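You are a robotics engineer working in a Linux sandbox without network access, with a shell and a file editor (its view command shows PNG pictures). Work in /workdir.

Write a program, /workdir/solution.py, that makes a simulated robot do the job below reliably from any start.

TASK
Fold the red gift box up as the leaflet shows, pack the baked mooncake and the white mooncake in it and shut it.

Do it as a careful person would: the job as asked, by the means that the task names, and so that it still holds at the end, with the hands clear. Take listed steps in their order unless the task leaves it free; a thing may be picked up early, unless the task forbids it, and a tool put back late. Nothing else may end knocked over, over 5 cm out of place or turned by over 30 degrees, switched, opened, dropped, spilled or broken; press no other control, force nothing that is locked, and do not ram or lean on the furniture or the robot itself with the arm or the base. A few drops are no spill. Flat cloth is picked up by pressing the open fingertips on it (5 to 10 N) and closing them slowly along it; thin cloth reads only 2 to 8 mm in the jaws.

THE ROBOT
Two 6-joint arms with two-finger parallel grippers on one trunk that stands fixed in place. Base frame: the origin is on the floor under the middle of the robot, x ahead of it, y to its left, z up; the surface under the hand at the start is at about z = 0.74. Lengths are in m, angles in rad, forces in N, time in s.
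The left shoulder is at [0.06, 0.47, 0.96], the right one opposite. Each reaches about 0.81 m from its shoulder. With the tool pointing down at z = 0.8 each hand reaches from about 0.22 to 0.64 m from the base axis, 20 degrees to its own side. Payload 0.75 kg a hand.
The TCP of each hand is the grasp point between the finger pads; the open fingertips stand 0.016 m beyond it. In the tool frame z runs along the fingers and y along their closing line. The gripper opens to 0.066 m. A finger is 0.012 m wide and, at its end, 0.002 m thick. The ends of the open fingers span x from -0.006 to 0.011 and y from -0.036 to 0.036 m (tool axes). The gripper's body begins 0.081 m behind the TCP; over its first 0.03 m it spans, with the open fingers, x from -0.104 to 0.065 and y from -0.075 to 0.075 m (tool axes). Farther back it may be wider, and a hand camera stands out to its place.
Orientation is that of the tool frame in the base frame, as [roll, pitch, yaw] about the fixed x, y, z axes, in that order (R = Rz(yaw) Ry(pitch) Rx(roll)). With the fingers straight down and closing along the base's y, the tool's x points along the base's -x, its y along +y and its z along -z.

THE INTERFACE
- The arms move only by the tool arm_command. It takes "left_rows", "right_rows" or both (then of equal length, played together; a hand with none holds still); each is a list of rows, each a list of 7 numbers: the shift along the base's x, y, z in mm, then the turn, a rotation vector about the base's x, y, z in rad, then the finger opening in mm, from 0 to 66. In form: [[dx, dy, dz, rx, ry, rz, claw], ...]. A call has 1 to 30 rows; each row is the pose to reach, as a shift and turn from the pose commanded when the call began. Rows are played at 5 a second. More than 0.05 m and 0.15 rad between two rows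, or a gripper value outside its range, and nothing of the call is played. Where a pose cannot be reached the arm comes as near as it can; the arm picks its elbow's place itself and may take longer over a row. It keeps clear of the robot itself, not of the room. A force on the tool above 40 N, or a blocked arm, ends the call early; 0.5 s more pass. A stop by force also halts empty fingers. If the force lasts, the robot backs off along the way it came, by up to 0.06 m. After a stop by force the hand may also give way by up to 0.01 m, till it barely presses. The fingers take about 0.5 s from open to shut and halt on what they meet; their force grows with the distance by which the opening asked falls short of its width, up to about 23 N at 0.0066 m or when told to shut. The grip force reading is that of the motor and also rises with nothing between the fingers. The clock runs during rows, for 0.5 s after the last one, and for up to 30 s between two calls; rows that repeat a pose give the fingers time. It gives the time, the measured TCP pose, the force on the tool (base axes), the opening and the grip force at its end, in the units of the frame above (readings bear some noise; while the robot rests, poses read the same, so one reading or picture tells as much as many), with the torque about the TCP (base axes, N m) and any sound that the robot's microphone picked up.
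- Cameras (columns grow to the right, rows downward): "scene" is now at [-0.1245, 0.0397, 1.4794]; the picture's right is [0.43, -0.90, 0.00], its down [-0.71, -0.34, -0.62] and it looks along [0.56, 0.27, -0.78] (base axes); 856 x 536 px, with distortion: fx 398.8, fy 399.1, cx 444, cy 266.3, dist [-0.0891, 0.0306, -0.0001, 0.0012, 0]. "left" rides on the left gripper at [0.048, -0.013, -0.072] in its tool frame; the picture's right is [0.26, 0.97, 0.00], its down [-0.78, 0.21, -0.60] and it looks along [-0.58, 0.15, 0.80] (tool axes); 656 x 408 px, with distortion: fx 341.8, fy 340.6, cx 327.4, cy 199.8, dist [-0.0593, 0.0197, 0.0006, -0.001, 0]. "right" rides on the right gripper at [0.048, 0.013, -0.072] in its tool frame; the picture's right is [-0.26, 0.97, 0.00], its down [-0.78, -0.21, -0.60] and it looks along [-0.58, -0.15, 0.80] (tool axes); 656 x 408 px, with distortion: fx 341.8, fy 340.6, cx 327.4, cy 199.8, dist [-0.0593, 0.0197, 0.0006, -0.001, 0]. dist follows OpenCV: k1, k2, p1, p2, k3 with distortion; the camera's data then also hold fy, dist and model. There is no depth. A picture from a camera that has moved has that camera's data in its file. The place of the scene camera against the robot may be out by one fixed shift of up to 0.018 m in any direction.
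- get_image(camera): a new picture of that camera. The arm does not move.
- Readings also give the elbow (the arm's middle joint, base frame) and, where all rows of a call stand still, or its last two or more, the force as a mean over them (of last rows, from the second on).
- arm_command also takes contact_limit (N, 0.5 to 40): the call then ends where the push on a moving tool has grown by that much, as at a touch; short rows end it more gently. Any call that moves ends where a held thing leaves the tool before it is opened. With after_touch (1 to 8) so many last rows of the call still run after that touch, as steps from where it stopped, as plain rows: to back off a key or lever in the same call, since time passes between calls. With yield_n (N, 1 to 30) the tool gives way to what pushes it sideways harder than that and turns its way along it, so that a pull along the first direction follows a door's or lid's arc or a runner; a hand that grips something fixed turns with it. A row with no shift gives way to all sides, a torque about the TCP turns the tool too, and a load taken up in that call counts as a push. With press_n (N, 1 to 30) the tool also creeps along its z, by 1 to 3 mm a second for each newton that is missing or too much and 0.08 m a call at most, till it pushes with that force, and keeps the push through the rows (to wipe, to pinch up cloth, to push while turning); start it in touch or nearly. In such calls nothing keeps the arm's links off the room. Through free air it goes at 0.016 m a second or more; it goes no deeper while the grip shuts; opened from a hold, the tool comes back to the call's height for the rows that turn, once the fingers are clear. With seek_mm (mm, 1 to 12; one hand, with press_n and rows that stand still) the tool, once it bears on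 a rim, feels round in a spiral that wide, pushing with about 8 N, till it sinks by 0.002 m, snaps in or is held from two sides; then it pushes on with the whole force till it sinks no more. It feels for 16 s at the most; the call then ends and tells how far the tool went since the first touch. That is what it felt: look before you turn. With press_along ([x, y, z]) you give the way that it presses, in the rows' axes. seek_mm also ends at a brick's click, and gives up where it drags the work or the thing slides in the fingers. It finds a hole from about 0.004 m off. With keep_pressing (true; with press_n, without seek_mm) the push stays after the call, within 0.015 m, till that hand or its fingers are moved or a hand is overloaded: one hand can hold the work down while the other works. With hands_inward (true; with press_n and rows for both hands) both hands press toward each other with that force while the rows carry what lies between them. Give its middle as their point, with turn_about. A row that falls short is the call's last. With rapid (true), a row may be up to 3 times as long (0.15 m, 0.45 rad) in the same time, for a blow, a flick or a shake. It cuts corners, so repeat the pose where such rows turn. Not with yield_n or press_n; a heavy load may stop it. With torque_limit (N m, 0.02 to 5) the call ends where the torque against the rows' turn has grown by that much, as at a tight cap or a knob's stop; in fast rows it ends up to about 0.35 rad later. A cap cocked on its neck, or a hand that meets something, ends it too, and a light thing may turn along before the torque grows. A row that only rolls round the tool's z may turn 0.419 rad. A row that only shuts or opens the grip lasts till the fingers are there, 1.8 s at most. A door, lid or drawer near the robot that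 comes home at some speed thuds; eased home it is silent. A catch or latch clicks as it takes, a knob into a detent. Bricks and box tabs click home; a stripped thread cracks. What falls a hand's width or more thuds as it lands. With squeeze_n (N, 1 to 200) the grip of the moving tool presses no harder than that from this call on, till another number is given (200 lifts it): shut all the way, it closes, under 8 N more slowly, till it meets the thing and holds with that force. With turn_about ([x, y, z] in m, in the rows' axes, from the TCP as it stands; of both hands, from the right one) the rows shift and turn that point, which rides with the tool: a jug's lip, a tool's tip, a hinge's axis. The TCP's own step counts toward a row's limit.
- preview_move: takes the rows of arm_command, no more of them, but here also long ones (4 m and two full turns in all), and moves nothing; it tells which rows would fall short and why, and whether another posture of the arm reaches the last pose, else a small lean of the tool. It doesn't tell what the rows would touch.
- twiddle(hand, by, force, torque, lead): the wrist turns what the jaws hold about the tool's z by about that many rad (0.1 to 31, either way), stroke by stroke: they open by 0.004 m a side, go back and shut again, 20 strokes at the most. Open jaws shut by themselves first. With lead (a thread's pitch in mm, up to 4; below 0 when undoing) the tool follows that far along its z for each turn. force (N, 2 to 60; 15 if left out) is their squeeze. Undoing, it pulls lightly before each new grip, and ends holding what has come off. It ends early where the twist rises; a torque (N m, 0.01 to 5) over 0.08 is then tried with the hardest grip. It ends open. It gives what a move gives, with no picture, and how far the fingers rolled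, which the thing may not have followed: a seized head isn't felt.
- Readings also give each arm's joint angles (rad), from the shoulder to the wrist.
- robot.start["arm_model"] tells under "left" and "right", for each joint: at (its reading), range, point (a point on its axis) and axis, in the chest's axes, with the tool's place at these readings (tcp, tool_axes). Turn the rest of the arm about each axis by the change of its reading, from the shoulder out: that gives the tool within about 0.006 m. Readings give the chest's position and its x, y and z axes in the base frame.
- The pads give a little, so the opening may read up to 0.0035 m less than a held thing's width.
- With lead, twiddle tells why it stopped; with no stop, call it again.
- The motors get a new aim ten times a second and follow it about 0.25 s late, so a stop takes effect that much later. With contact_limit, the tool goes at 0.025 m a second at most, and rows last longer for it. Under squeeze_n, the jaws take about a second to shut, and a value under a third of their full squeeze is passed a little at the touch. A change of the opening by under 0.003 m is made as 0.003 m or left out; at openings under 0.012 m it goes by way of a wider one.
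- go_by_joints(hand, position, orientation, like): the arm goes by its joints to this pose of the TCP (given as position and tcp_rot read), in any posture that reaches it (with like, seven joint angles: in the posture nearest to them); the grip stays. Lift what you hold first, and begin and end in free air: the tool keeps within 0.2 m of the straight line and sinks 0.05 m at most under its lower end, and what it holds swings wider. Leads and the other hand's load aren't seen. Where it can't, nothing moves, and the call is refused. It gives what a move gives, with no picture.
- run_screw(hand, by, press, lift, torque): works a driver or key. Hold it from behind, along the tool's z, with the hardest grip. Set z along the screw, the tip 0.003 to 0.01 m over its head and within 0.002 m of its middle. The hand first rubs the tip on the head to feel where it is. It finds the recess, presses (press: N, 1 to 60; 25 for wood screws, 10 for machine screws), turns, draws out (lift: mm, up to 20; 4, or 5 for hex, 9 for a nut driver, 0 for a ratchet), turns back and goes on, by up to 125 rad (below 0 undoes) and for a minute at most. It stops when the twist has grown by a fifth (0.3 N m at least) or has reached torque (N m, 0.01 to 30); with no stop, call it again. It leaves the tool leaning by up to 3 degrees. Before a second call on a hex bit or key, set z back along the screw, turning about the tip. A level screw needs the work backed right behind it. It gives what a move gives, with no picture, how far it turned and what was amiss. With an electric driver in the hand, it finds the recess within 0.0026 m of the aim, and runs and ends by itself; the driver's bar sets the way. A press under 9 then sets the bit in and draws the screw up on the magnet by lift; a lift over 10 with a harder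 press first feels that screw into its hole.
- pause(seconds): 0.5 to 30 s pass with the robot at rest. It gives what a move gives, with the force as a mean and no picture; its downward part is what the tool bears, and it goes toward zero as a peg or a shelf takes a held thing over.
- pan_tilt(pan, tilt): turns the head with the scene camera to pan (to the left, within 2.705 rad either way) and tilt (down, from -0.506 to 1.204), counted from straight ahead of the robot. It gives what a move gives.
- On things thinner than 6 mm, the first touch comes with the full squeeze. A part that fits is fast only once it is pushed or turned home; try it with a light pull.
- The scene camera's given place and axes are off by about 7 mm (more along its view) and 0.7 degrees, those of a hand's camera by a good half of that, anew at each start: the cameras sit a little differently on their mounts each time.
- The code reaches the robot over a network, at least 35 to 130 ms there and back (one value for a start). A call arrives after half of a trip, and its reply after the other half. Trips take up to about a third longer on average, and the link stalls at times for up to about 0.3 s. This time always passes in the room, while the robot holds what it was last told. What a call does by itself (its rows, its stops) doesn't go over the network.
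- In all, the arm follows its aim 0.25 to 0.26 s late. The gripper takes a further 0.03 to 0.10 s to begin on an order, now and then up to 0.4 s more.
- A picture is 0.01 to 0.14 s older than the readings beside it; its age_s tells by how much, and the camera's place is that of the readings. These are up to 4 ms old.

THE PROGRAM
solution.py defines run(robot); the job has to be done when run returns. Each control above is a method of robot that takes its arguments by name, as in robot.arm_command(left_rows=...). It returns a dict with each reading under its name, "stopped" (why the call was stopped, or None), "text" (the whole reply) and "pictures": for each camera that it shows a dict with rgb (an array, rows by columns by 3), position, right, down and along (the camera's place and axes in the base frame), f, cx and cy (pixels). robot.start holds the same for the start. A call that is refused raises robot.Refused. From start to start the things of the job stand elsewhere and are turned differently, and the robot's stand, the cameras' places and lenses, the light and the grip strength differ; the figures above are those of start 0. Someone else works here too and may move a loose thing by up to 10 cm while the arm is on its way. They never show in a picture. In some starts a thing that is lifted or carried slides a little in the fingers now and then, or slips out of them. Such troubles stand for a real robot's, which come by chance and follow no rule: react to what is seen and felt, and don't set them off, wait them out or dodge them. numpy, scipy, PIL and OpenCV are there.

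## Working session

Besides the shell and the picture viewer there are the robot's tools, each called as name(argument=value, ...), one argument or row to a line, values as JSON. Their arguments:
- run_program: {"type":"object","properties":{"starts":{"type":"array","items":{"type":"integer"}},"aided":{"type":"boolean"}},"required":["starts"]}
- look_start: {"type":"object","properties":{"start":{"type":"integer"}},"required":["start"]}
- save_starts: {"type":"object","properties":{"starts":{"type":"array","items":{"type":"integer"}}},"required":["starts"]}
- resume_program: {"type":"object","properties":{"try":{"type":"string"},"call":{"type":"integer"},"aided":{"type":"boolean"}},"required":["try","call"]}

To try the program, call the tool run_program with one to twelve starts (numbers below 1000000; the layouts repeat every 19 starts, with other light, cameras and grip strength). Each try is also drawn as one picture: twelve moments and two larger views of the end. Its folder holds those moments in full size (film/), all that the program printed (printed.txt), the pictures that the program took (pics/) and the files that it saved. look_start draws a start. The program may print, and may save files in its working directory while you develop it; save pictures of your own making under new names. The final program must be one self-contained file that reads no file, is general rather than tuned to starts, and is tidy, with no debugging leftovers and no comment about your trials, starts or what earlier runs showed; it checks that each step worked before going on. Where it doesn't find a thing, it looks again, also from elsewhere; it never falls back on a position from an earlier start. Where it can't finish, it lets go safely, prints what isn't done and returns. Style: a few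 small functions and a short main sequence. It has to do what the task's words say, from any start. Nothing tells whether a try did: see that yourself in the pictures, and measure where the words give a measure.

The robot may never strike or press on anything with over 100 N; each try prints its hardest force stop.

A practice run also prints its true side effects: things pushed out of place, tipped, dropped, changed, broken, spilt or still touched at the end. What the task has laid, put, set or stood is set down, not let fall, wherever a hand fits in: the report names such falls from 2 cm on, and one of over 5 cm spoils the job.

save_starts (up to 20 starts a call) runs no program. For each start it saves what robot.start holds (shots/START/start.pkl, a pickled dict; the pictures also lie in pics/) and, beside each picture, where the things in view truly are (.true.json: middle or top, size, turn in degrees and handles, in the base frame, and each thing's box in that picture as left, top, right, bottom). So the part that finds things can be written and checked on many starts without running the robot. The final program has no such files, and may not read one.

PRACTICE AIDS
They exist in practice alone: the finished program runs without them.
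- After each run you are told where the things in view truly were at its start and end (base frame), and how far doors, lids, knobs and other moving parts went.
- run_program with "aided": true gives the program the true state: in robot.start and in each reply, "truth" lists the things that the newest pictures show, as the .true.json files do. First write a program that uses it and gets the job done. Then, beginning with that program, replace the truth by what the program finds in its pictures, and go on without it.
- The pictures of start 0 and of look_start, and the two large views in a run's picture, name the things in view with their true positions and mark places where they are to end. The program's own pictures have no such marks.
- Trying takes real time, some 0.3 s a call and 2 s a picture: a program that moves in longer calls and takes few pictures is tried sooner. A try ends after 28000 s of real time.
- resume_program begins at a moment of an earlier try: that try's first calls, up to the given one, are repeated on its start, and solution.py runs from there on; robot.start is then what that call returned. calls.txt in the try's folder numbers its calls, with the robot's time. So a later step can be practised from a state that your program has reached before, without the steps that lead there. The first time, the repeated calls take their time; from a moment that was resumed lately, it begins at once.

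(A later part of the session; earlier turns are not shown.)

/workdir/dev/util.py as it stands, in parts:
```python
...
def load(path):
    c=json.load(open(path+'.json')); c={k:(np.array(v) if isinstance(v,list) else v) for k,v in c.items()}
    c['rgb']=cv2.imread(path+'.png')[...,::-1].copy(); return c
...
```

View /tmp/a.png

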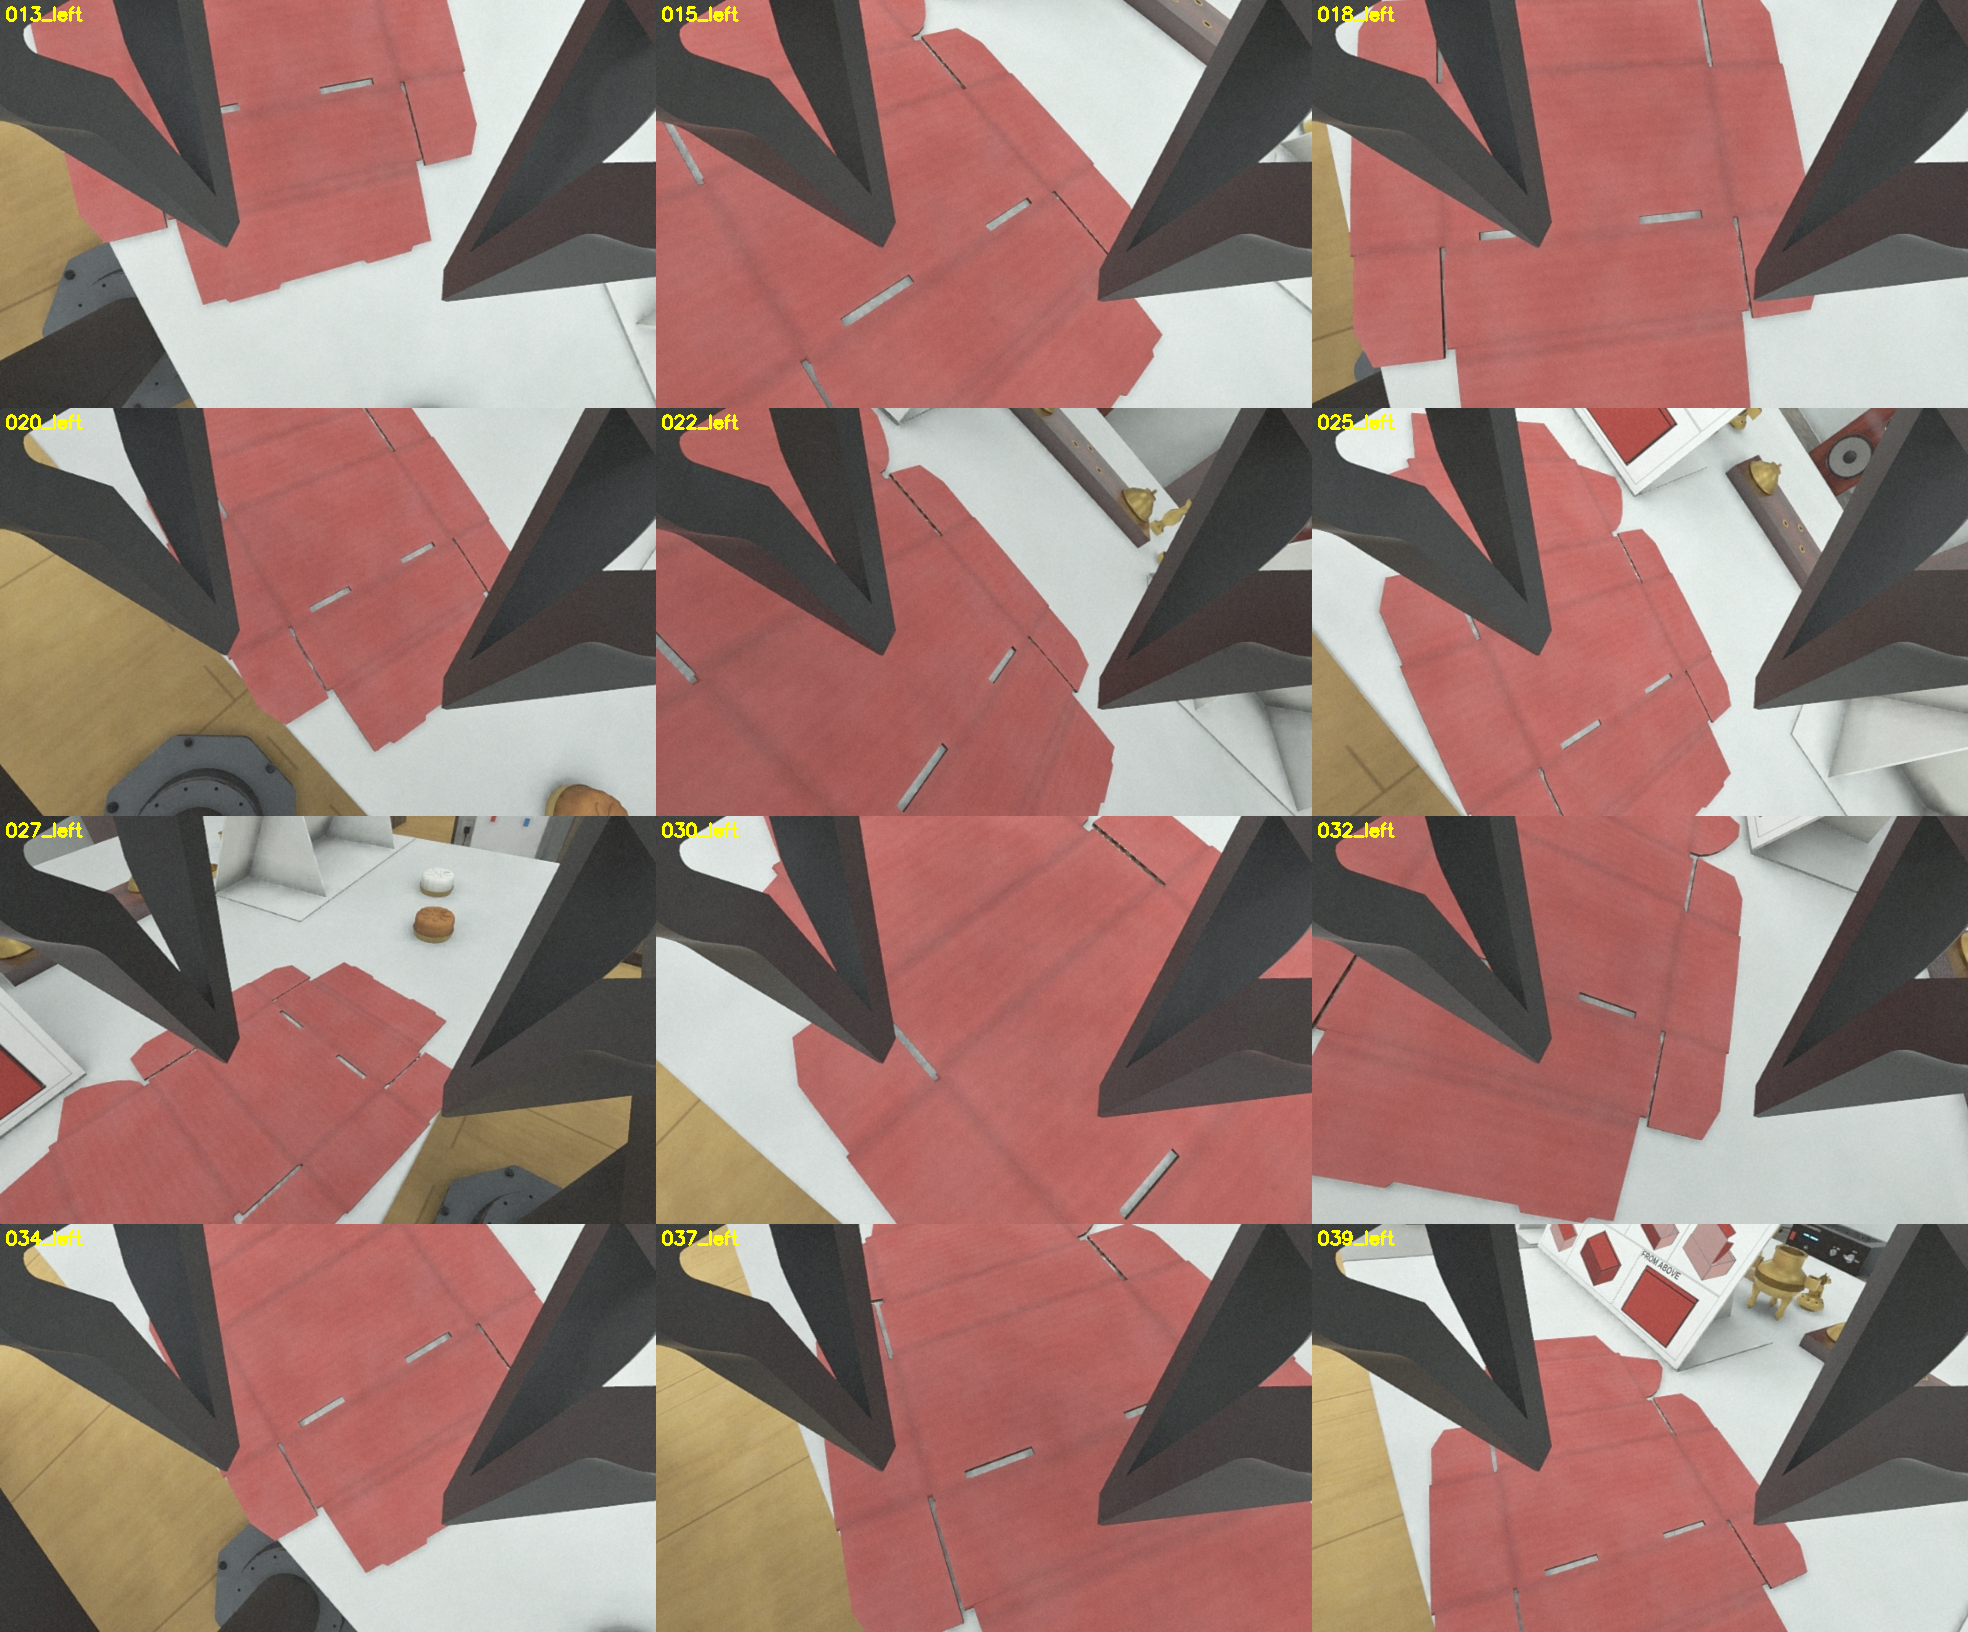

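```bash
cd /workdir; ls; ls dev runs; cat dev/k.py; cat dev/base2.py; cat dev/util.py
```

```text
dev
pics
runs
shots
solution.py
start0
dev:
base0.py
base1.py
base2.py
e1.py
e2.py
e3.py
e4.py
fitlag.py
geo.py
k.py
kin.py
mont.py
plot.py
trueposes.json
util.py

runs:
002_start0
003_start0
004_start16
005_start16
006_start16
007_start16
008_start15
008_start16
009_start15
010_start15
011_start15
012_start15
012_start16
012_start9
import numpy as np
from scipy.spatial.transform import Rotation as Rot
def Rx(t): c,s=np.cos(t),np.sin(t); return np.array([[1,0,0],[0,c,-s],[0,s,c]])
def Ry(t): c,s=np.cos(t),np.sin(t); return np.array([[c,0,s],[0,1,0],[-s,0,c]])
def Rz(t): c,s=np.cos(t),np.sin(t); return np.array([[c,-s,0],[s,c,0],[0,0,1]])
SG={'left':-1,'right':1}
SH={'left':np.array([0.06,0.47,0.96]),'right':np.array([0.06,-0.47,0.96])}
UP=np.array([0.05955,0,0.3]); FORE=0.3; HAND=0.1998
def fk(h,q,full=False):
    s=SG[h]; R0=Rz(s*q[0]); R1=R0@Ry(q[1]); e=SH[h]+R1@UP; R2=R1@Ry(q[2]); w=e+R2[:,2]*FORE
    R3=R2@Rz(s*q[3]); R4=R3@Ry(q[4]); R=R4@Rz(s*q[5]); p=w+R[:,2]*HAND
    if full: return p,R,np.array([SH[h],SH[h],e,w,w,w]),np.array([[0,0,s],R0[:,1],R0[:,1],s*R2[:,2],R3[:,1],s*R[:,2]])
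    return p,R
def ik(h,p,R):
    s=SG[h]; w=p-R[:,2]*HAND-SH[h]; a=np.arctan2(w[1],w[0]); r=np.hypot(w[0],w[1]); d=np.hypot(r,w[2])
    L=np.hypot(UP[0],UP[2]); off=np.arctan2(UP[0],UP[2])
    c=(d*d-L*L-FORE**2)/(2*L*FORE)
    b=np.arccos(np.clip(c,-1,1))
    q1=np.arctan2(r,w[2])-np.arctan2(FORE*np.sin(b),L+FORE*np.cos(b))-off; q2=b+off
    M=(Rz(a)@Ry(q1+q2)).T@R
    return np.array([s*a,q1,q2,s*np.arctan2(M[1,2],M[0,2]),np.arccos(np.clip(M[2,2],-1,1)),s*np.arctan2(M[2,1],-M[2,0])]),d
def jac(h,q,pt=None):
    p,R,P,A=fk(h,q,True); pt=p if pt is None else pt
    return np.vstack([np.cross(A,pt-P).T,A.T])
def q6(o,h): q=np.array(o[h+'_joint angles']); return np.delete(q,2)
import pickle
np.set_printoptions(precision=4,suppress=True,linewidth=200)
def Rm(rpy): return Rot.from_euler('xyz', rpy).as_matrix()
D=np.diag([-1.,1,-1]); rad=np.radians
LOG=[]
PLAY=np.array([4.8,9.7,7.0,0,0,0])*1e-3
def tipv(s,g): return np.array([0.004,s*g/2000,0.016])
def angles(o):
    t={x['name'].replace('red gift box','').strip():x for x in o.get('truth',[])}
    s=' '.join(f"{''.join(w[0] for w in k.split()) if k!='lid' else 'LID'}={v['now']:.0f}" for k,v in sorted(t.items()) if 'now' in v and abs(v['now'])>0.6)
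    if '' in t: s+=f" box {t['']['centre']} {t['']['yaw']} t{t['']['tilt']}"
    return s
class A:
    def __init__(s, robot):
        s.r=robot; s.last=robot.start; H=('left','right')
        s.cp={h:np.array(robot.start[h+'_position']) for h in H}
        s.cR={h:Rm(robot.start[h+'_tcp_rot']) for h in H}
        s.p=dict(s.cp); s.R=dict(s.cR); s.lead={h:np.zeros(6) for h in H}; s.off={h:np.zeros(3) for h in H}
        s.g={h:round(robot.start[h+'_finger_gap']*1000) for h in H}
    def tip(s,h,side=0): return np.array(s.last[h+'_position'])+Rm(s.last[h+'_tcp_rot'])@tipv(side,s.g[h])
    def ctip(s,h,side=0): return s.p[h]+s.R[h]@tipv(side,s.g[h])
    def go(s,h,p=None,R=None,g=None,side=0,step=0.03,learn=False,**k):
        R=s.R[h] if R is None else R; g=s.g[h] if g is None else g
        t0=s.ctip(h,side); tp=t0 if p is None else np.array(p,float)
        d=tp-t0; rv=Rot.from_matrix(R@s.R[h].T).as_rotvec()
        n=int(min(30,max(2,np.ceil(np.linalg.norm(d)/step),np.ceil(np.linalg.norm(rv)/0.12))))
        q0=ik(h,s.p[h],s.R[h])[0]; rows=[]
        for i in range(1,n+1):
            Ri=Rot.from_rotvec(rv*i/n).as_matrix()@s.R[h]; gi=s.g[h]+(g-s.g[h])*i/n; pi=t0+d*i/n-Ri@tipv(side,gi)
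            q,reach=ik(h,pi,Ri)
            if reach>0.595: print('REACH',reach)
            s.lead[h]=np.clip(s.lead[h]+(q-q0)*10,-PLAY,PLAY); q0=q
            cp,cR=fk(h,q+s.lead[h]); cp=cp+s.off[h]
            rows.append([float(x) for x in (*((cp-s.cp[h])*1000),*Rot.from_matrix(cR@s.cR[h].T).as_rotvec(),gi)])
        o=s.r.arm_command(**{h+'_rows':rows},**k)
        s.cp[h]=cp; s.cR[h]=cR; s.p[h]=pi; s.R[h]=R; s.g[h]=g; s.last=o
        e=s.tip(h,side)-tp
        if learn: s.off[h]=s.off[h]-e
        if o['stopped'] and 'measured' in o['stopped']:
            s.p[h]=s.cp[h]=np.array(o[h+'_position']); s.R[h]=s.cR[h]=Rm(o[h+'_tcp_rot'])
        print(h[0],np.round(s.tip(h,side)*1000,1),'err',np.round(e*1000,1),'F',o[h+'_wrist_force'],'gap',o[h+'_finger_gap'],(o['stopped'] or '')[:80], [l for l in o['text'].split('\n') if l.split(':')[0] not in o] or '','|',angles(o))
        return o
    def pic(s,c,name=None):
        o=s.r.get_image(camera=c)
        if name: pickle.dump((o['pictures'][c],{k:v for k,v in s.last.items() if k!='pictures'},o.get('truth')),open(name+'.pkl','wb'))
        return o
import cv2, json, numpy as np
def load(path):
    c=json.load(open(path+'.json')); c={k:(np.array(v) if isinstance(v,list) else v) for k,v in c.items()}
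    c['rgb']=cv2.imread(path+'.png')[...,::-1].copy(); return c
def proj(c,P):
    P=np.asarray(P,float); d=P-c['position']
    z=d@c['along']; x=d@c['right']/z; y=d@c['down']/z
    k1,k2,p1,p2,k3=c['dist']; r2=x*x+y*y; f=1+k1*r2+k2*r2*r2
    xd=x*f+2*p1*x*y+p2*(r2+2*x*x); yd=y*f+p1*(r2+2*y*y)+2*p2*x*y
    return np.stack([c['f']*xd+c['cx'],c['fy']*yd+c['cy']],-1)
def rect(c,o,ex,ey,xr,yr,res):
    X,Y=np.meshgrid(np.arange(*xr,res),np.arange(yr[1],yr[0],-res))
    P=np.array(o)+X[...,None]*np.array(ex)+Y[...,None]*np.array(ey)
    uv=proj(c,P).astype(np.float32)
    return cv2.remap(c['rgb'],uv[...,0],uv[...,1],cv2.INTER_CUBIC)
def save(p,im): cv2.imwrite(p,np.ascontiguousarray(im[...,::-1]))
```

View /workdir/start0/pics/000_scene.png

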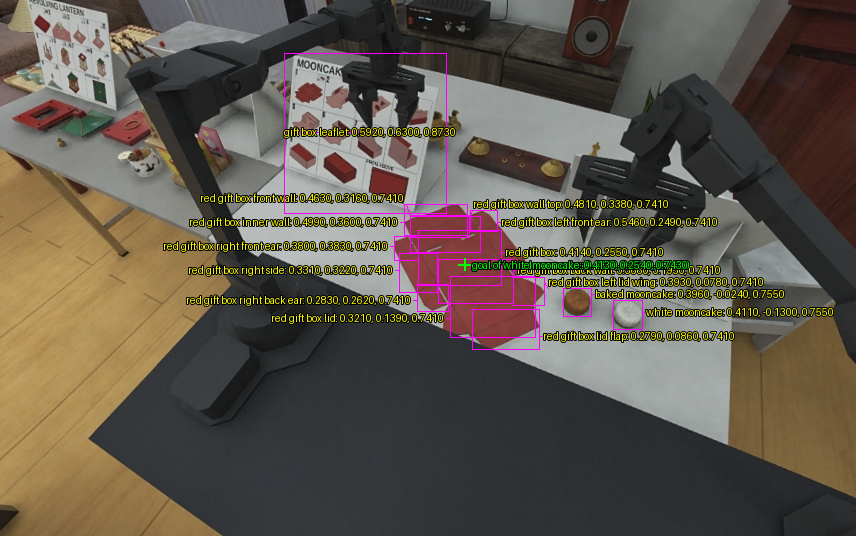

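```bash
cd /workdir; cat dev/e1.py; echo ------; cat dev/e2.py; echo -----; cat runs/005_start16/printed.txt | cut -c1-220 | tail -30; cat runs/005_start16/calls.txt | cut -c1-150 | tail -30; cat dev/trueposes.json
```

```text
def run(robot):
    a=A(robot)
    a.go('left',[0.35,0.50,0.90],D)
    for g in (66,50,34,18,0):
        a.go('left',g=g); o=a.pic('left',f'fing_left_{g}')
    print(o.keys())
    for z in (0.80,0.775,0.77,0.765,0.76,0.755,0.75,0.745,0.74,0.735,0.74,0.745,0.75,0.755,0.76,0.765,0.77,0.78,0.79):
        a.go('left',[0.35,0.50,z])
    o=a.go('left',[0.35,0.50,0.74],contact_limit=5); print(o['text'])
    a.go('left');a.go('left')
    a.go('left',[0.35,0.50,0.90])
    a.go('right',[0.33,-0.25,1.0],g=66)
    # left gripper seen by the right camera
    Rr=Rz(np.pi/2)@Ry(-0.7)@D
    a.go('right',[0.35,-0.06,0.93],Rr)
    for i,(t,g) in enumerate([(0,66),(0,0),(np.pi/4,0),(np.pi/2,66),(np.pi/2,0),(-np.pi/2,0)]):
        a.go('left',[0.35,0.14,0.86],Rz(t)@D,g); a.pic('right',f'see_{i}')
    pickle.dump(LOG,open('log.pkl','wb'))
------
def run(robot):
    a=A(robot)
    B=Rz(rad(-73.65)); c=np.array([0.4216,0.168,0.74]); P=lambda x,y,z:c+B@np.array([x,y,z])/1000
    RR=Rz(rad(57))@Ry(rad(-45))@D
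    a.go('right',P(65,-20,80),RR,0,learn=True)
    a.go('right',P(65,-20,25),learn=True)
    a.go('right',P(65,-20,-10),step=0.005)
    RL=Rz(rad(16.35))@Rx(rad(-22))@D
    a.go('left',P(-160,0,100),RL,66,1,learn=True)
    a.go('left',P(-160,0,20),side=1,learn=True)
    a.go('left',P(-160,0,-6),side=1,step=0.004)
    for x in (150,145,140,135): a.go('left',P(-x,0,-6),side=1,step=0.003)
    a.pic('left')
    for x,z in ((132,0),(129,6),(126,12),(120,20),(110,28),(100,33)):
        a.go('left',P(-x,0,z),side=1,step=0.003)
    a.pic('left')
    for x,z in ((100,33),(90,33),(80,35),(70,35),(60,33),(50,30)):
        a.go('left',P(-x,0,z),side=1,step=0.005)
        a.go('left',P(-125,0,z-5),side=1,step=0.01)
    a.pic('left')
    for i in range(3): print(angles(robot.pause(seconds=5)))
-----
left tip [0.443  0.2241 0.8248] err [-2.2 -0.7  5. ] F [0.3, 0.0, 2.3] gap 0.0   |  box [0.441, 0.205, 0.741] -12.0 tilt 0
left tip [0.443  0.2237 0.7707] err [-2.3 -1.1  5.9] F [0.6, -0.1, 1.9] gap 0.0   |  box [0.441, 0.205, 0.741] -12.0 tilt 0
left tip [0.4419 0.2239 0.7458] err [-3.4 -0.8 15.9] F [3.9, -2.2, 0.5] gap 0.0 stopped in row 8 (left hand): the force on the tool changed   |  box [0.441, 0.205, 0.741] -12.0 tilt 0
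left tip [0.4412 0.2245 0.7457] err [-4.  -0.2 -0.1] F [-2.4, 1.3, 6.3] gap 0.0   |  box [0.441, 0.206, 0.741] -12.0 tilt 0
right tip [0.3968 0.0166 0.8167] err [-5.8 -7.  -3.7] F [-6.7, -7.8, -0.3] gap 0.066   |  box [0.441, 0.205, 0.741] -12.0 tilt 0
right tip [0.4002 0.0216 0.768 ] err [-2.5 -2.5  3.1] F [1.9, 2.0, 1.8] gap 0.066   |  box [0.441, 0.205, 0.741] -12.0 tilt 0
right tip [0.399  0.0204 0.7392] err [-3.5 -3.6  9.1] F [3.8, 4.8, 2.1] gap 0.066 stopped in row 9 (right hand): the force on the tool changed  |  box [0.441, 0.205, 0.741] -12.0 tilt 0
right tip [0.399  0.0203 0.7391] err [-3.5 -3.7  5. ] F [1.8, 4.2, 3.3] gap 0.0658   |  box [0.441, 0.205, 0.741] -12.0 tilt 0
right tip [0.4002 0.0213 0.739 ] err [-3.3 -7.5  4.7] F [-6.9, -10.5, 4.9] gap 0.066   |  box [0.441, 0.205, 0.741] -12.0 tilt 0
right tip [0.4031 0.025  0.7391] err [-1.4 -8.7  4.8] F [-6.7, -10.7, 2.6] gap 0.066   |  box [0.441, 0.205, 0.741] -12.0 tilt 0
right tip [0.405  0.0297 0.739 ] err [-0.6 -8.9  4.7] F [-6.7, -10.3, 2.2] gap 0.066   |  box [0.441, 0.205, 0.741] -12.0 tilt 0
right tip [0.4068 0.0338 0.739 ] err [ 0.2 -9.7  4.7] F [-7.9, -12.0, 4.7] gap 0.066   |  box [0.441, 0.205, 0.741] -12.0 tilt 0
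right tip [0.4081 0.0384 0.7389] err [ 0.5 -9.9  4.6] F [-7.7, -12.8, 5.0] gap 0.066   |  box [0.441, 0.205, 0.741] -12.0 tilt 0
right tip [0.4095 0.0428 0.739 ] err [  0.9 -10.4   4.7] F [-7.1, -12.3, 4.1] gap 0.066   |  box [0.441, 0.205, 0.741] -12.0 tilt 0
right tip [0.4109 0.0458 0.7392] err [  1.3 -12.1   4.7] F [-10.8, -17.4, 7.2] gap 0.066   |  box [0.442, 0.205, 0.741] -12.0 tilt 0
  pic right  box [0.442, 0.205, 0.741] -12.0 tilt 0
right tip [0.411  0.0459 0.7392] err [  1.3 -12.9   0.6] F [-9.6, -16.8, 4.0] gap 0.066   |  box [0.442, 0.205, 0.741] -12.0 tilt 0
right tip [0.4112 0.0457 0.7399] err [  1.2 -13.9  -2.9] F [-9.0, -15.7, 2.4] gap 0.066   |  box [0.442, 0.205, 0.741] -12.0 tilt 0
right tip [0.4122 0.0463 0.7433] err [  2.1 -14.3  -3.5] F [-4.7, -10.7, 0.8] gap 0.066   | fw=2 box [0.443, 0.206, 0.741] -12.0 tilt 0
right tip [0.4122 0.0464 0.7452] err [  1.9 -15.   -5.7] F [-8.8, -15.2, 1.5] gap 0.066   | fw=2 iw=1 wt=1 box [0.443, 0.206, 0.741] -12.0 tilt 0
right tip [0.4131 0.0472 0.7512] err [  2.6 -15.2  -3.7] F [-11.0, -16.8, 1.0] gap 0.066   | fw=4 iw=2 wt=3 box [0.443, 0.207, 0.741] -12.0 tilt 0
right tip [0.4141 0.0486 0.7555] err [  3.3 -14.8  -3.4] F [-10.1, -18.4, 2.2] gap 0.066   | fw=5 iw=4 wt=4 box [0.444, 0.207, 0.741] -12.0 tilt 0
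right tip [0.415  0.0499 0.7605] err [  4.1 -14.6  -2.3] F [-10.8, -19.7, 1.7] gap 0.066   | fw=6 iw=5 wt=6 box [0.444, 0.207, 0.741] -12.0 tilt 0
  pic right fw=6 iw=5 wt=6 box [0.444, 0.207, 0.741] -12.0 tilt 0
  pic scene fw=6 iw=5 wt=6 box [0.444, 0.207, 0.741] -12.0 tilt 0
1 3.2 s arm_command
2 4.2 s arm_command
3 6.5 s arm_command
4 7.5 s arm_command
5 10.1 s arm_command
6 11.1 s arm_command
7 13.5 s arm_command
8 14.5 s arm_command
9 15.6 s arm_command
10 16.5 s arm_command
11 17.6 s arm_command
12 18.6 s arm_command
13 19.6 s arm_command
14 20.6 s arm_command
15 21.6 s arm_command
16 21.8 s get_image
17 22.8 s arm_command
18 23.8 s arm_command
19 24.9 s arm_command
20 25.9 s arm_command
21 26.9 s arm_command
22 27.9 s arm_command
23 28.9 s arm_command
24 29.0 s get_image
25 29.1 s get_image
[[0.4143968809805379, 0.25521748199116856, 2.46464753089865], [0.43812771293201136, 0.27782108264878264, -1.7661754026247882], [0.36989116773550923, 0.329538598790545, 0.9796362257084665], [0.4289914290834563, 0.22693120103077444, -1.7758138395747558], [0.48764744223971, 0.29741412449828647, -1.3423887458817096], [0.35292369594866685, 0.33832113871024694, -1.604984592676455], [0.3955498827569322, 0.2608409206978396, 1.3666857394756822], [0.46860128640610293, 0.3548710592814513, -1.8417680203976197], [0.42721749594153513, 0.28998226085670104, -1.0811317868892316], [0.40920429715775514, 0.2220855405171209, 1.483611034120044], [0.43977809221617076, 0.23230153103593332, -1.5760003152555067], [0.38344025460549686, 0.24433637666876962, 2.5074557455925994], [0.42877498543687065, 0.2888805328746388, -1.0609396695544624], [0.5687929783317497, 0.34736513641624606, 1.235802475352524], [0.40034646651361694, 0.2524566713280977, -1.475525111406388], [0.4216402407805779, 0.1679551921993349,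 -1.285493462729446], [0.4410592019876647, 0.20549185657549696, -0.21317323206184421], [0.41496862291849207, 0.2457382241263429, 2.7207443297443654], [0.5005108138784597, 0.2835833968169379, -1.2894250326395735]]
```

```bash
cd /workdir; cat dev/e3.py; echo ------; cat dev/e4.py; cat dev/mont.py; cat dev/plot.py; cat dev/geo.py | head -60; ls pics | head -30
```

```text
def run(robot):
    a=A(robot); rng=np.random.default_rng(1)
    H=('left','right')
    def both(T,n=None):
        dd={h:(T[h][0]-a.p[h],Rot.from_matrix(T[h][1]@a.R[h].T).as_rotvec()) for h in H}
        n=n or int(max(2,max(max(np.linalg.norm(d)/0.025,np.linalg.norm(r)/0.1) for d,r in dd.values())+1))
        rows={h+'_rows':[[float(x) for x in (*(d*1000*i/n),*(r*i/n),66)] for i in range(1,n+1)] for h,(d,r) in dd.items()}
        o=robot.arm_command(**rows); a.last=o
        for h in H: a.p[h],a.R[h]=T[h]
        LOG.append((dict(T),n,{k:v for k,v in o.items() if k not in('pictures','truth')}))
        if o['stopped']: print(o['stopped'])
    for big in range(9):
        T={}
        for h in H:
            s=1 if h=='left' else -1
            while True:
                p=np.array([rng.uniform(0.3,0.45),s*rng.uniform(0.09,0.25),rng.uniform(0.85,0.89)])
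                R=Rx(-s*rng.uniform(0.1,0.7))@Ry(rng.uniform(-0.5,0.2))@Rz(rng.uniform(-1.2,1.2))@D
                if ik(h,p,R)[1]<0.56: break
            T[h]=(p,R)
        both(T)
        for rep in range(3):
            u={h:rng.normal(size=3) for h in H}; w={h:rng.normal(size=3)*0.3 for h in H}
            for k in (1,2,3,4,3,2,1,0):
                both({h:(T[h][0]+u[h]/np.linalg.norm(u[h])*0.006*k,Rot.from_rotvec(w[h]*0.02*k).as_matrix()@T[h][1]) for h in H})
    pickle.dump(LOG,open('log.pkl','wb'))
------
def run(robot):
    a=A(robot); rng=np.random.default_rng(3)
    c=[t for t in robot.start['truth'] if t['name']=='red gift box'][0]['centre']
    a.go('right',[0.30,-0.25,0.95],D)
    for h in ('left','right'):
        s=1 if h=='left' else -1
        for i in range(20 if h=='left' else 14):
            while True:
                if h=='left': p=np.array([c[0]+rng.uniform(-0.12,0.06),c[1]+rng.uniform(-0.16,0.12),rng.uniform(0.79,0.92)])
                else: p=np.array([c[0]+rng.uniform(-0.14,0.02),rng.uniform(0.0,0.14),rng.uniform(0.80,0.92)])
                R=Rx(-s*rng.uniform(-0.1,0.7))@Ry(rng.uniform(-0.4,0.5))@Rz(rng.uniform(-1.9,1.9))@D
                q,d=ik(h,p-R@tipv(0,66),R)
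                cam=p+R@[0.048,0,-0.088]; al=R@[-0.58,0.15*s,0.8]; hit=cam+al*(0.74-cam[2])/al[2]
                if d<0.57 and q[4]>0.4 and q[4]<2.0 and abs(q[5])<2.4 and al[2]<-0.6 and np.linalg.norm(hit[:2]-c[:2])<0.13 and Rot.from_matrix(R@a.R[h].T).magnitude()<2.2 and (p+R@[-0.11,0,-0.12])[0]<0.53: break
            a.go(h,p,R); a.pic(h,f'cal_{h}_{i}'); LOG.append((h,a.cp[h],a.cR[h],a.p[h],a.R[h],{k:v for k,v in a.last.items() if k not in ('pictures','truth')}))
        a.go(h,[0.28,s*0.42,0.97],D)
    a.pic('scene','cal_scene')
    pickle.dump(LOG,open('log.pkl','wb'))
import sys,glob,cv2,numpy as np
# mont.py rundir [last N] [cols]
d=sys.argv[1]; n=int(sys.argv[2]) if len(sys.argv)>2 else 6; cols=int(sys.argv[3]) if len(sys.argv)>3 else 3
fs=sorted(f for f in glob.glob(d+'/pics/*.png') if '/000_' not in f)
fs=fs[-n:] if len(sys.argv)<5 else fs[int(sys.argv[4]):int(sys.argv[4])+n]
ims=[]
for f in fs:
    im=cv2.imread(f)
    if 'scene' in f: im=cv2.resize(im[100:372,210:647],(656,408),interpolation=cv2.INTER_CUBIC)
    else: im=cv2.rotate(im,cv2.ROTATE_180)
    im=(255*(im/255)**0.75).astype(np.uint8)
    cv2.putText(im,f.split('/')[-1][:-4],(5,20),0,0.6,(0,255,255),2); ims.append(im)
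while len(ims)%cols: ims.append(ims[0]*0)
cv2.imwrite('/tmp/a.png',np.vstack([np.hstack(ims[i:i+cols]) for i in range(0,len(ims),cols)]))
import cv2,numpy as np
COL=[(200,0,0),(0,140,0),(0,0,220),(200,0,200),(0,160,200),(80,80,80),(160,160,0),(0,0,0)]
def panel(series,title='',w=950,h=200,line=True):
    im=np.full((h,w,3),255,np.uint8)
    xs=np.concatenate([np.asarray(s[0],float) for s in series]); ys=np.concatenate([np.asarray(s[1],float) for s in series])
    x0,x1,y0,y1=xs.min(),xs.max()+1e-9,ys.min(),ys.max()+1e-9
    f=lambda x,y:(int(55+(x-x0)/(x1-x0)*(w-60)),int(h-18-(y-y0)/(y1-y0)*(h-36)))
    if y0<0<y1: cv2.line(im,f(x0,0),f(x1,0),(190,190,190))
    if x0<0<x1: cv2.line(im,f(0,y0),f(0,y1),(190,190,190))
    for (x,y),c in zip(series,COL*9):
        P=[f(a,b) for a,b in zip(x,y)]
        for i,p in enumerate(P):
            cv2.circle(im,p,2,c,-1)
            if line and i: cv2.line(im,P[i-1],p,c,1,cv2.LINE_AA)
    for t,p in ((f'{y1:.3g}',(0,22)),(f'{y0:.3g}',(0,h-18)),(f'{x0:.3g}',(55,h-3)),(f'{x1:.3g}',(w-50,h-3)),(title,(w//2-50,13))): cv2.putText(im,t,p,0,0.42,(0,0,0),1,cv2.LINE_AA)
    return im
def grid(ps,cols,path='/tmp/a.png'):
    while len(ps)%cols: ps.append(ps[0]*0+255)
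    cv2.imwrite(path,np.vstack([np.hstack(ps[i:i+cols]) for i in range(0,len(ps),cols)]))
import json,numpy as np,collections
np.set_printoptions(precision=2,suppress=True,linewidth=200)
obs=[]
for i in range(19):
    d={}
    for c in ['scene','left','right']:
        for t in json.load(open(f'shots/{i}/pics/000_{c}.true.json'))['things']: d[t['name']]=t
    b=d['red gift box']; o={}
    for n,t in d.items():
        if 'moves' in t:
            n=n.replace('red gift box ','')
            o[n+' c']=t['centre']; o[n+' p']=t['pivot']
            if 'handles' in t: o[n+' h']=t['handles'][0]
    o['box']=b['centre']; o['inside']=d['red gift box inside']['top']
    obs.append([o,np.array(b['centre'][:2]),np.radians(b['yaw'])])
for it in range(10):
    M=collections.defaultdict(list)
    for o,c,y in obs:
        R=np.array([[np.cos(y),-np.sin(y)],[np.sin(y),np.cos(y)]])
        for k,v in o.items(): M[k].append(R.T@(np.array(v[:2])-c))
    m={k:np.mean(v,0) for k,v in M.items()}
    for ob in obs:
        A=np.array([m[k] for k in ob[0]]); B=np.array([v[:2] for v in ob[0].values()])
        a=A-A.mean(0); b=B-B.mean(0); y=np.arctan2((a[:,0]*b[:,1]-a[:,1]*b[:,0]).sum(),(a*b).sum())
        R=np.array([[np.cos(y),-np.sin(y)],[np.sin(y),np.cos(y)]]); ob[1]=B.mean(0)-R@A.mean(0); ob[2]=y
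for k in sorted(m): print(k,m[k]*1000,len(M[k]),np.std(M[k],0)*1000)
json.dump([[*map(float,c),float(y)] for o,c,y in obs],open('dev/trueposes.json','w'))
print(np.array([[*c*1000,np.degrees(y)] for o,c,y in obs]))
```

```bash
cd /workdir; ls runs/002_start0 runs/002_start0/pics pics; python3 -c "
import json
for t in json.load(open('shots/0/pics/000_scene.true.json'))['things']:
    if 'gift box' in t['name']: print(t)
" | cut -c1-420
```

```text
pics:

runs/002_start0:
calls.txt
film
film.png
pics
printed.txt
solution.py

runs/002_start0/pics:
000_left.json
000_left.png
000_right.json
000_right.png
000_scene.json
000_scene.png
002_left.json
002_left.png
004_left.json
004_left.png
006_left.json
006_left.png
009_left.json
009_left.png
011_left.json
011_left.png
013_left.json
013_left.png
015_left.json
015_left.png
018_left.json
018_left.png
020_left.json
020_left.png
022_left.json
022_left.png
023_scene.json
023_scene.png
{'name': 'red gift box', 'centre': [0.414, 0.255, 0.741], 'size': [0.163, 0.103, 0.003], 'yaw': 141.0, 'tilt': 0, 'foot_top_z': [0.74, 0.743], 'box': [418, 230, 501, 285]}
{'name': 'red gift box inside', 'top': [0.413, 0.254, 0.743], 'size': [0.136, 0.066], 'yaw': 141.0}
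{'name': 'red gift box right front ear', 'centre': [0.38, 0.383, 0.741], 'handles': [[0.397, 0.398, 0.741]], 'moves': 'turns', 'axis': [0.78, -0.63, 0.0], 'pivot': [0.361, 0.36, 0.741], 'now': -0.0, 'shut_open': [90.0, 0.0], 'box': [394, 236, 418, 260]}
{'name': 'red gift box inner wall', 'centre': [0.499, 0.36, 0.741], 'handles': [[0.509, 0.374, 0.741]], 'moves': 'turns', 'axis': [0.78, -0.63, 0.0], 'pivot': [0.483, 0.341, 0.741], 'now': -0.0, 'shut_open': [90.0, 0.0], 'box': [404, 204, 467, 235]}
{'name': 'red gift box wall top', 'centre': [0.481, 0.338, 0.741], 'moves': 'turns', 'axis': [0.78, -0.63, 0.0], 'pivot': [0.479, 0.335, 0.741], 'now': -0.0, 'shut_open': [90.0, 0.0], 'box': [410, 215, 469, 237]}
{'name': 'red gift box front wall', 'centre': [0.463, 0.316, 0.741], 'moves': 'turns', 'axis': [0.78, -0.63, 0.0], 'pivot': [0.447, 0.296, 0.741], 'now': -0.0, 'shut_open': [90.0, 0.0], 'box': [410, 216, 480, 252]}
{'name': 'red gift box right side', 'centre': [0.331, 0.322, 0.741], 'moves': 'turns', 'axis': [0.63, 0.78, 0.0], 'pivot': [0.351, 0.306, 0.741], 'now': -0.0, 'shut_open': [90.0, 0.0], 'box': [399, 253, 437, 292]}
{'name': 'red gift box lid flap', 'centre': [0.279, 0.086, 0.741], 'handles': [[0.27, 0.076, 0.741]], 'moves': 'turns', 'axis': [-0.78, 0.63, 0.0], 'pivot': [0.292, 0.103, 0.741], 'now': -0.0, 'shut_open': [90.0, 0.0], 'box': [472, 309, 539, 349]}
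{'name': 'gift box leaflet', 'centre': [0.592, 0.63, 0.873], 'size': [0.42, 0.193, 0.265], 'yaw': -90.0, 'tilt': 0, 'foot_top_z': [0.74, 1.005], 'box': [284, 53, 446, 213]}
{'name': 'red gift box left lid wing', 'centre': [0.393, 0.078, 0.741], 'handles': [[0.399, 0.057, 0.741]], 'moves': 'turns', 'axis': [-0.63, -0.78, 0.0], 'pivot': [0.381, 0.091, 0.741], 'now': 0.0, 'shut_open': [90.0, 0.0], 'box': [513, 277, 544, 305]}
{'name': 'red gift box lid', 'centre': [0.321, 0.139, 0.741], 'moves': 'turns', 'axis': [-0.78, 0.63, 0.0], 'pivot': [0.35, 0.175, 0.741], 'now': -0.0, 'shut_open': [90.0, 0.0], 'box': [450, 276, 535, 337]}
{'name': 'red gift box left front ear', 'centre': [0.546, 0.249, 0.741], 'handles': [[0.553, 0.273, 0.741]], 'moves': 'turns', 'axis': [0.78, -0.63, 0.0], 'pivot': [0.529, 0.225, 0.741], 'now': -0.0, 'shut_open': [90.0, 0.0], 'box': [470, 210, 497, 231]}
{'name': 'red gift box right back ear', 'centre': [0.283, 0.262, 0.741], 'handles': [[0.272, 0.243, 0.741]], 'moves': 'turns', 'axis': [-0.78, 0.63, 0.0], 'pivot': [0.3, 0.285, 0.741], 'now': 0.0, 'shut_open': [90.0, 0.0], 'box': [417, 284, 448, 311]}
{'name': 'red gift box back wall', 'centre': [0.366, 0.195, 0.741], 'moves': 'turns', 'axis': [-0.78, 0.63, 0.0], 'pivot': [0.382, 0.215, 0.741], 'now': -0.0, 'shut_open': [90.0, 0.0], 'box': [438, 259, 513, 303]}
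```

```bash
cd /workdir; python3 - <<'E'
import sys; sys.path.insert(0,'dev')
from util import *
import glob
fs=sorted(glob.glob('runs/002_start0/pics/0*_left.png'))[1:]
ims=[cv2.rotate(cv2.imread(f),cv2.ROTATE_180) for f in fs]
ims=[cv2.resize(i,(492,306)) for i in ims]
while len(ims)%4: ims.append(ims[0]*0)
cv2.imwrite('/tmp/a.png',np.vstack([np.hstack(ims[i:i+4]) for i in range(0,len(ims),4)]))
E
```

```text
(no output)
```

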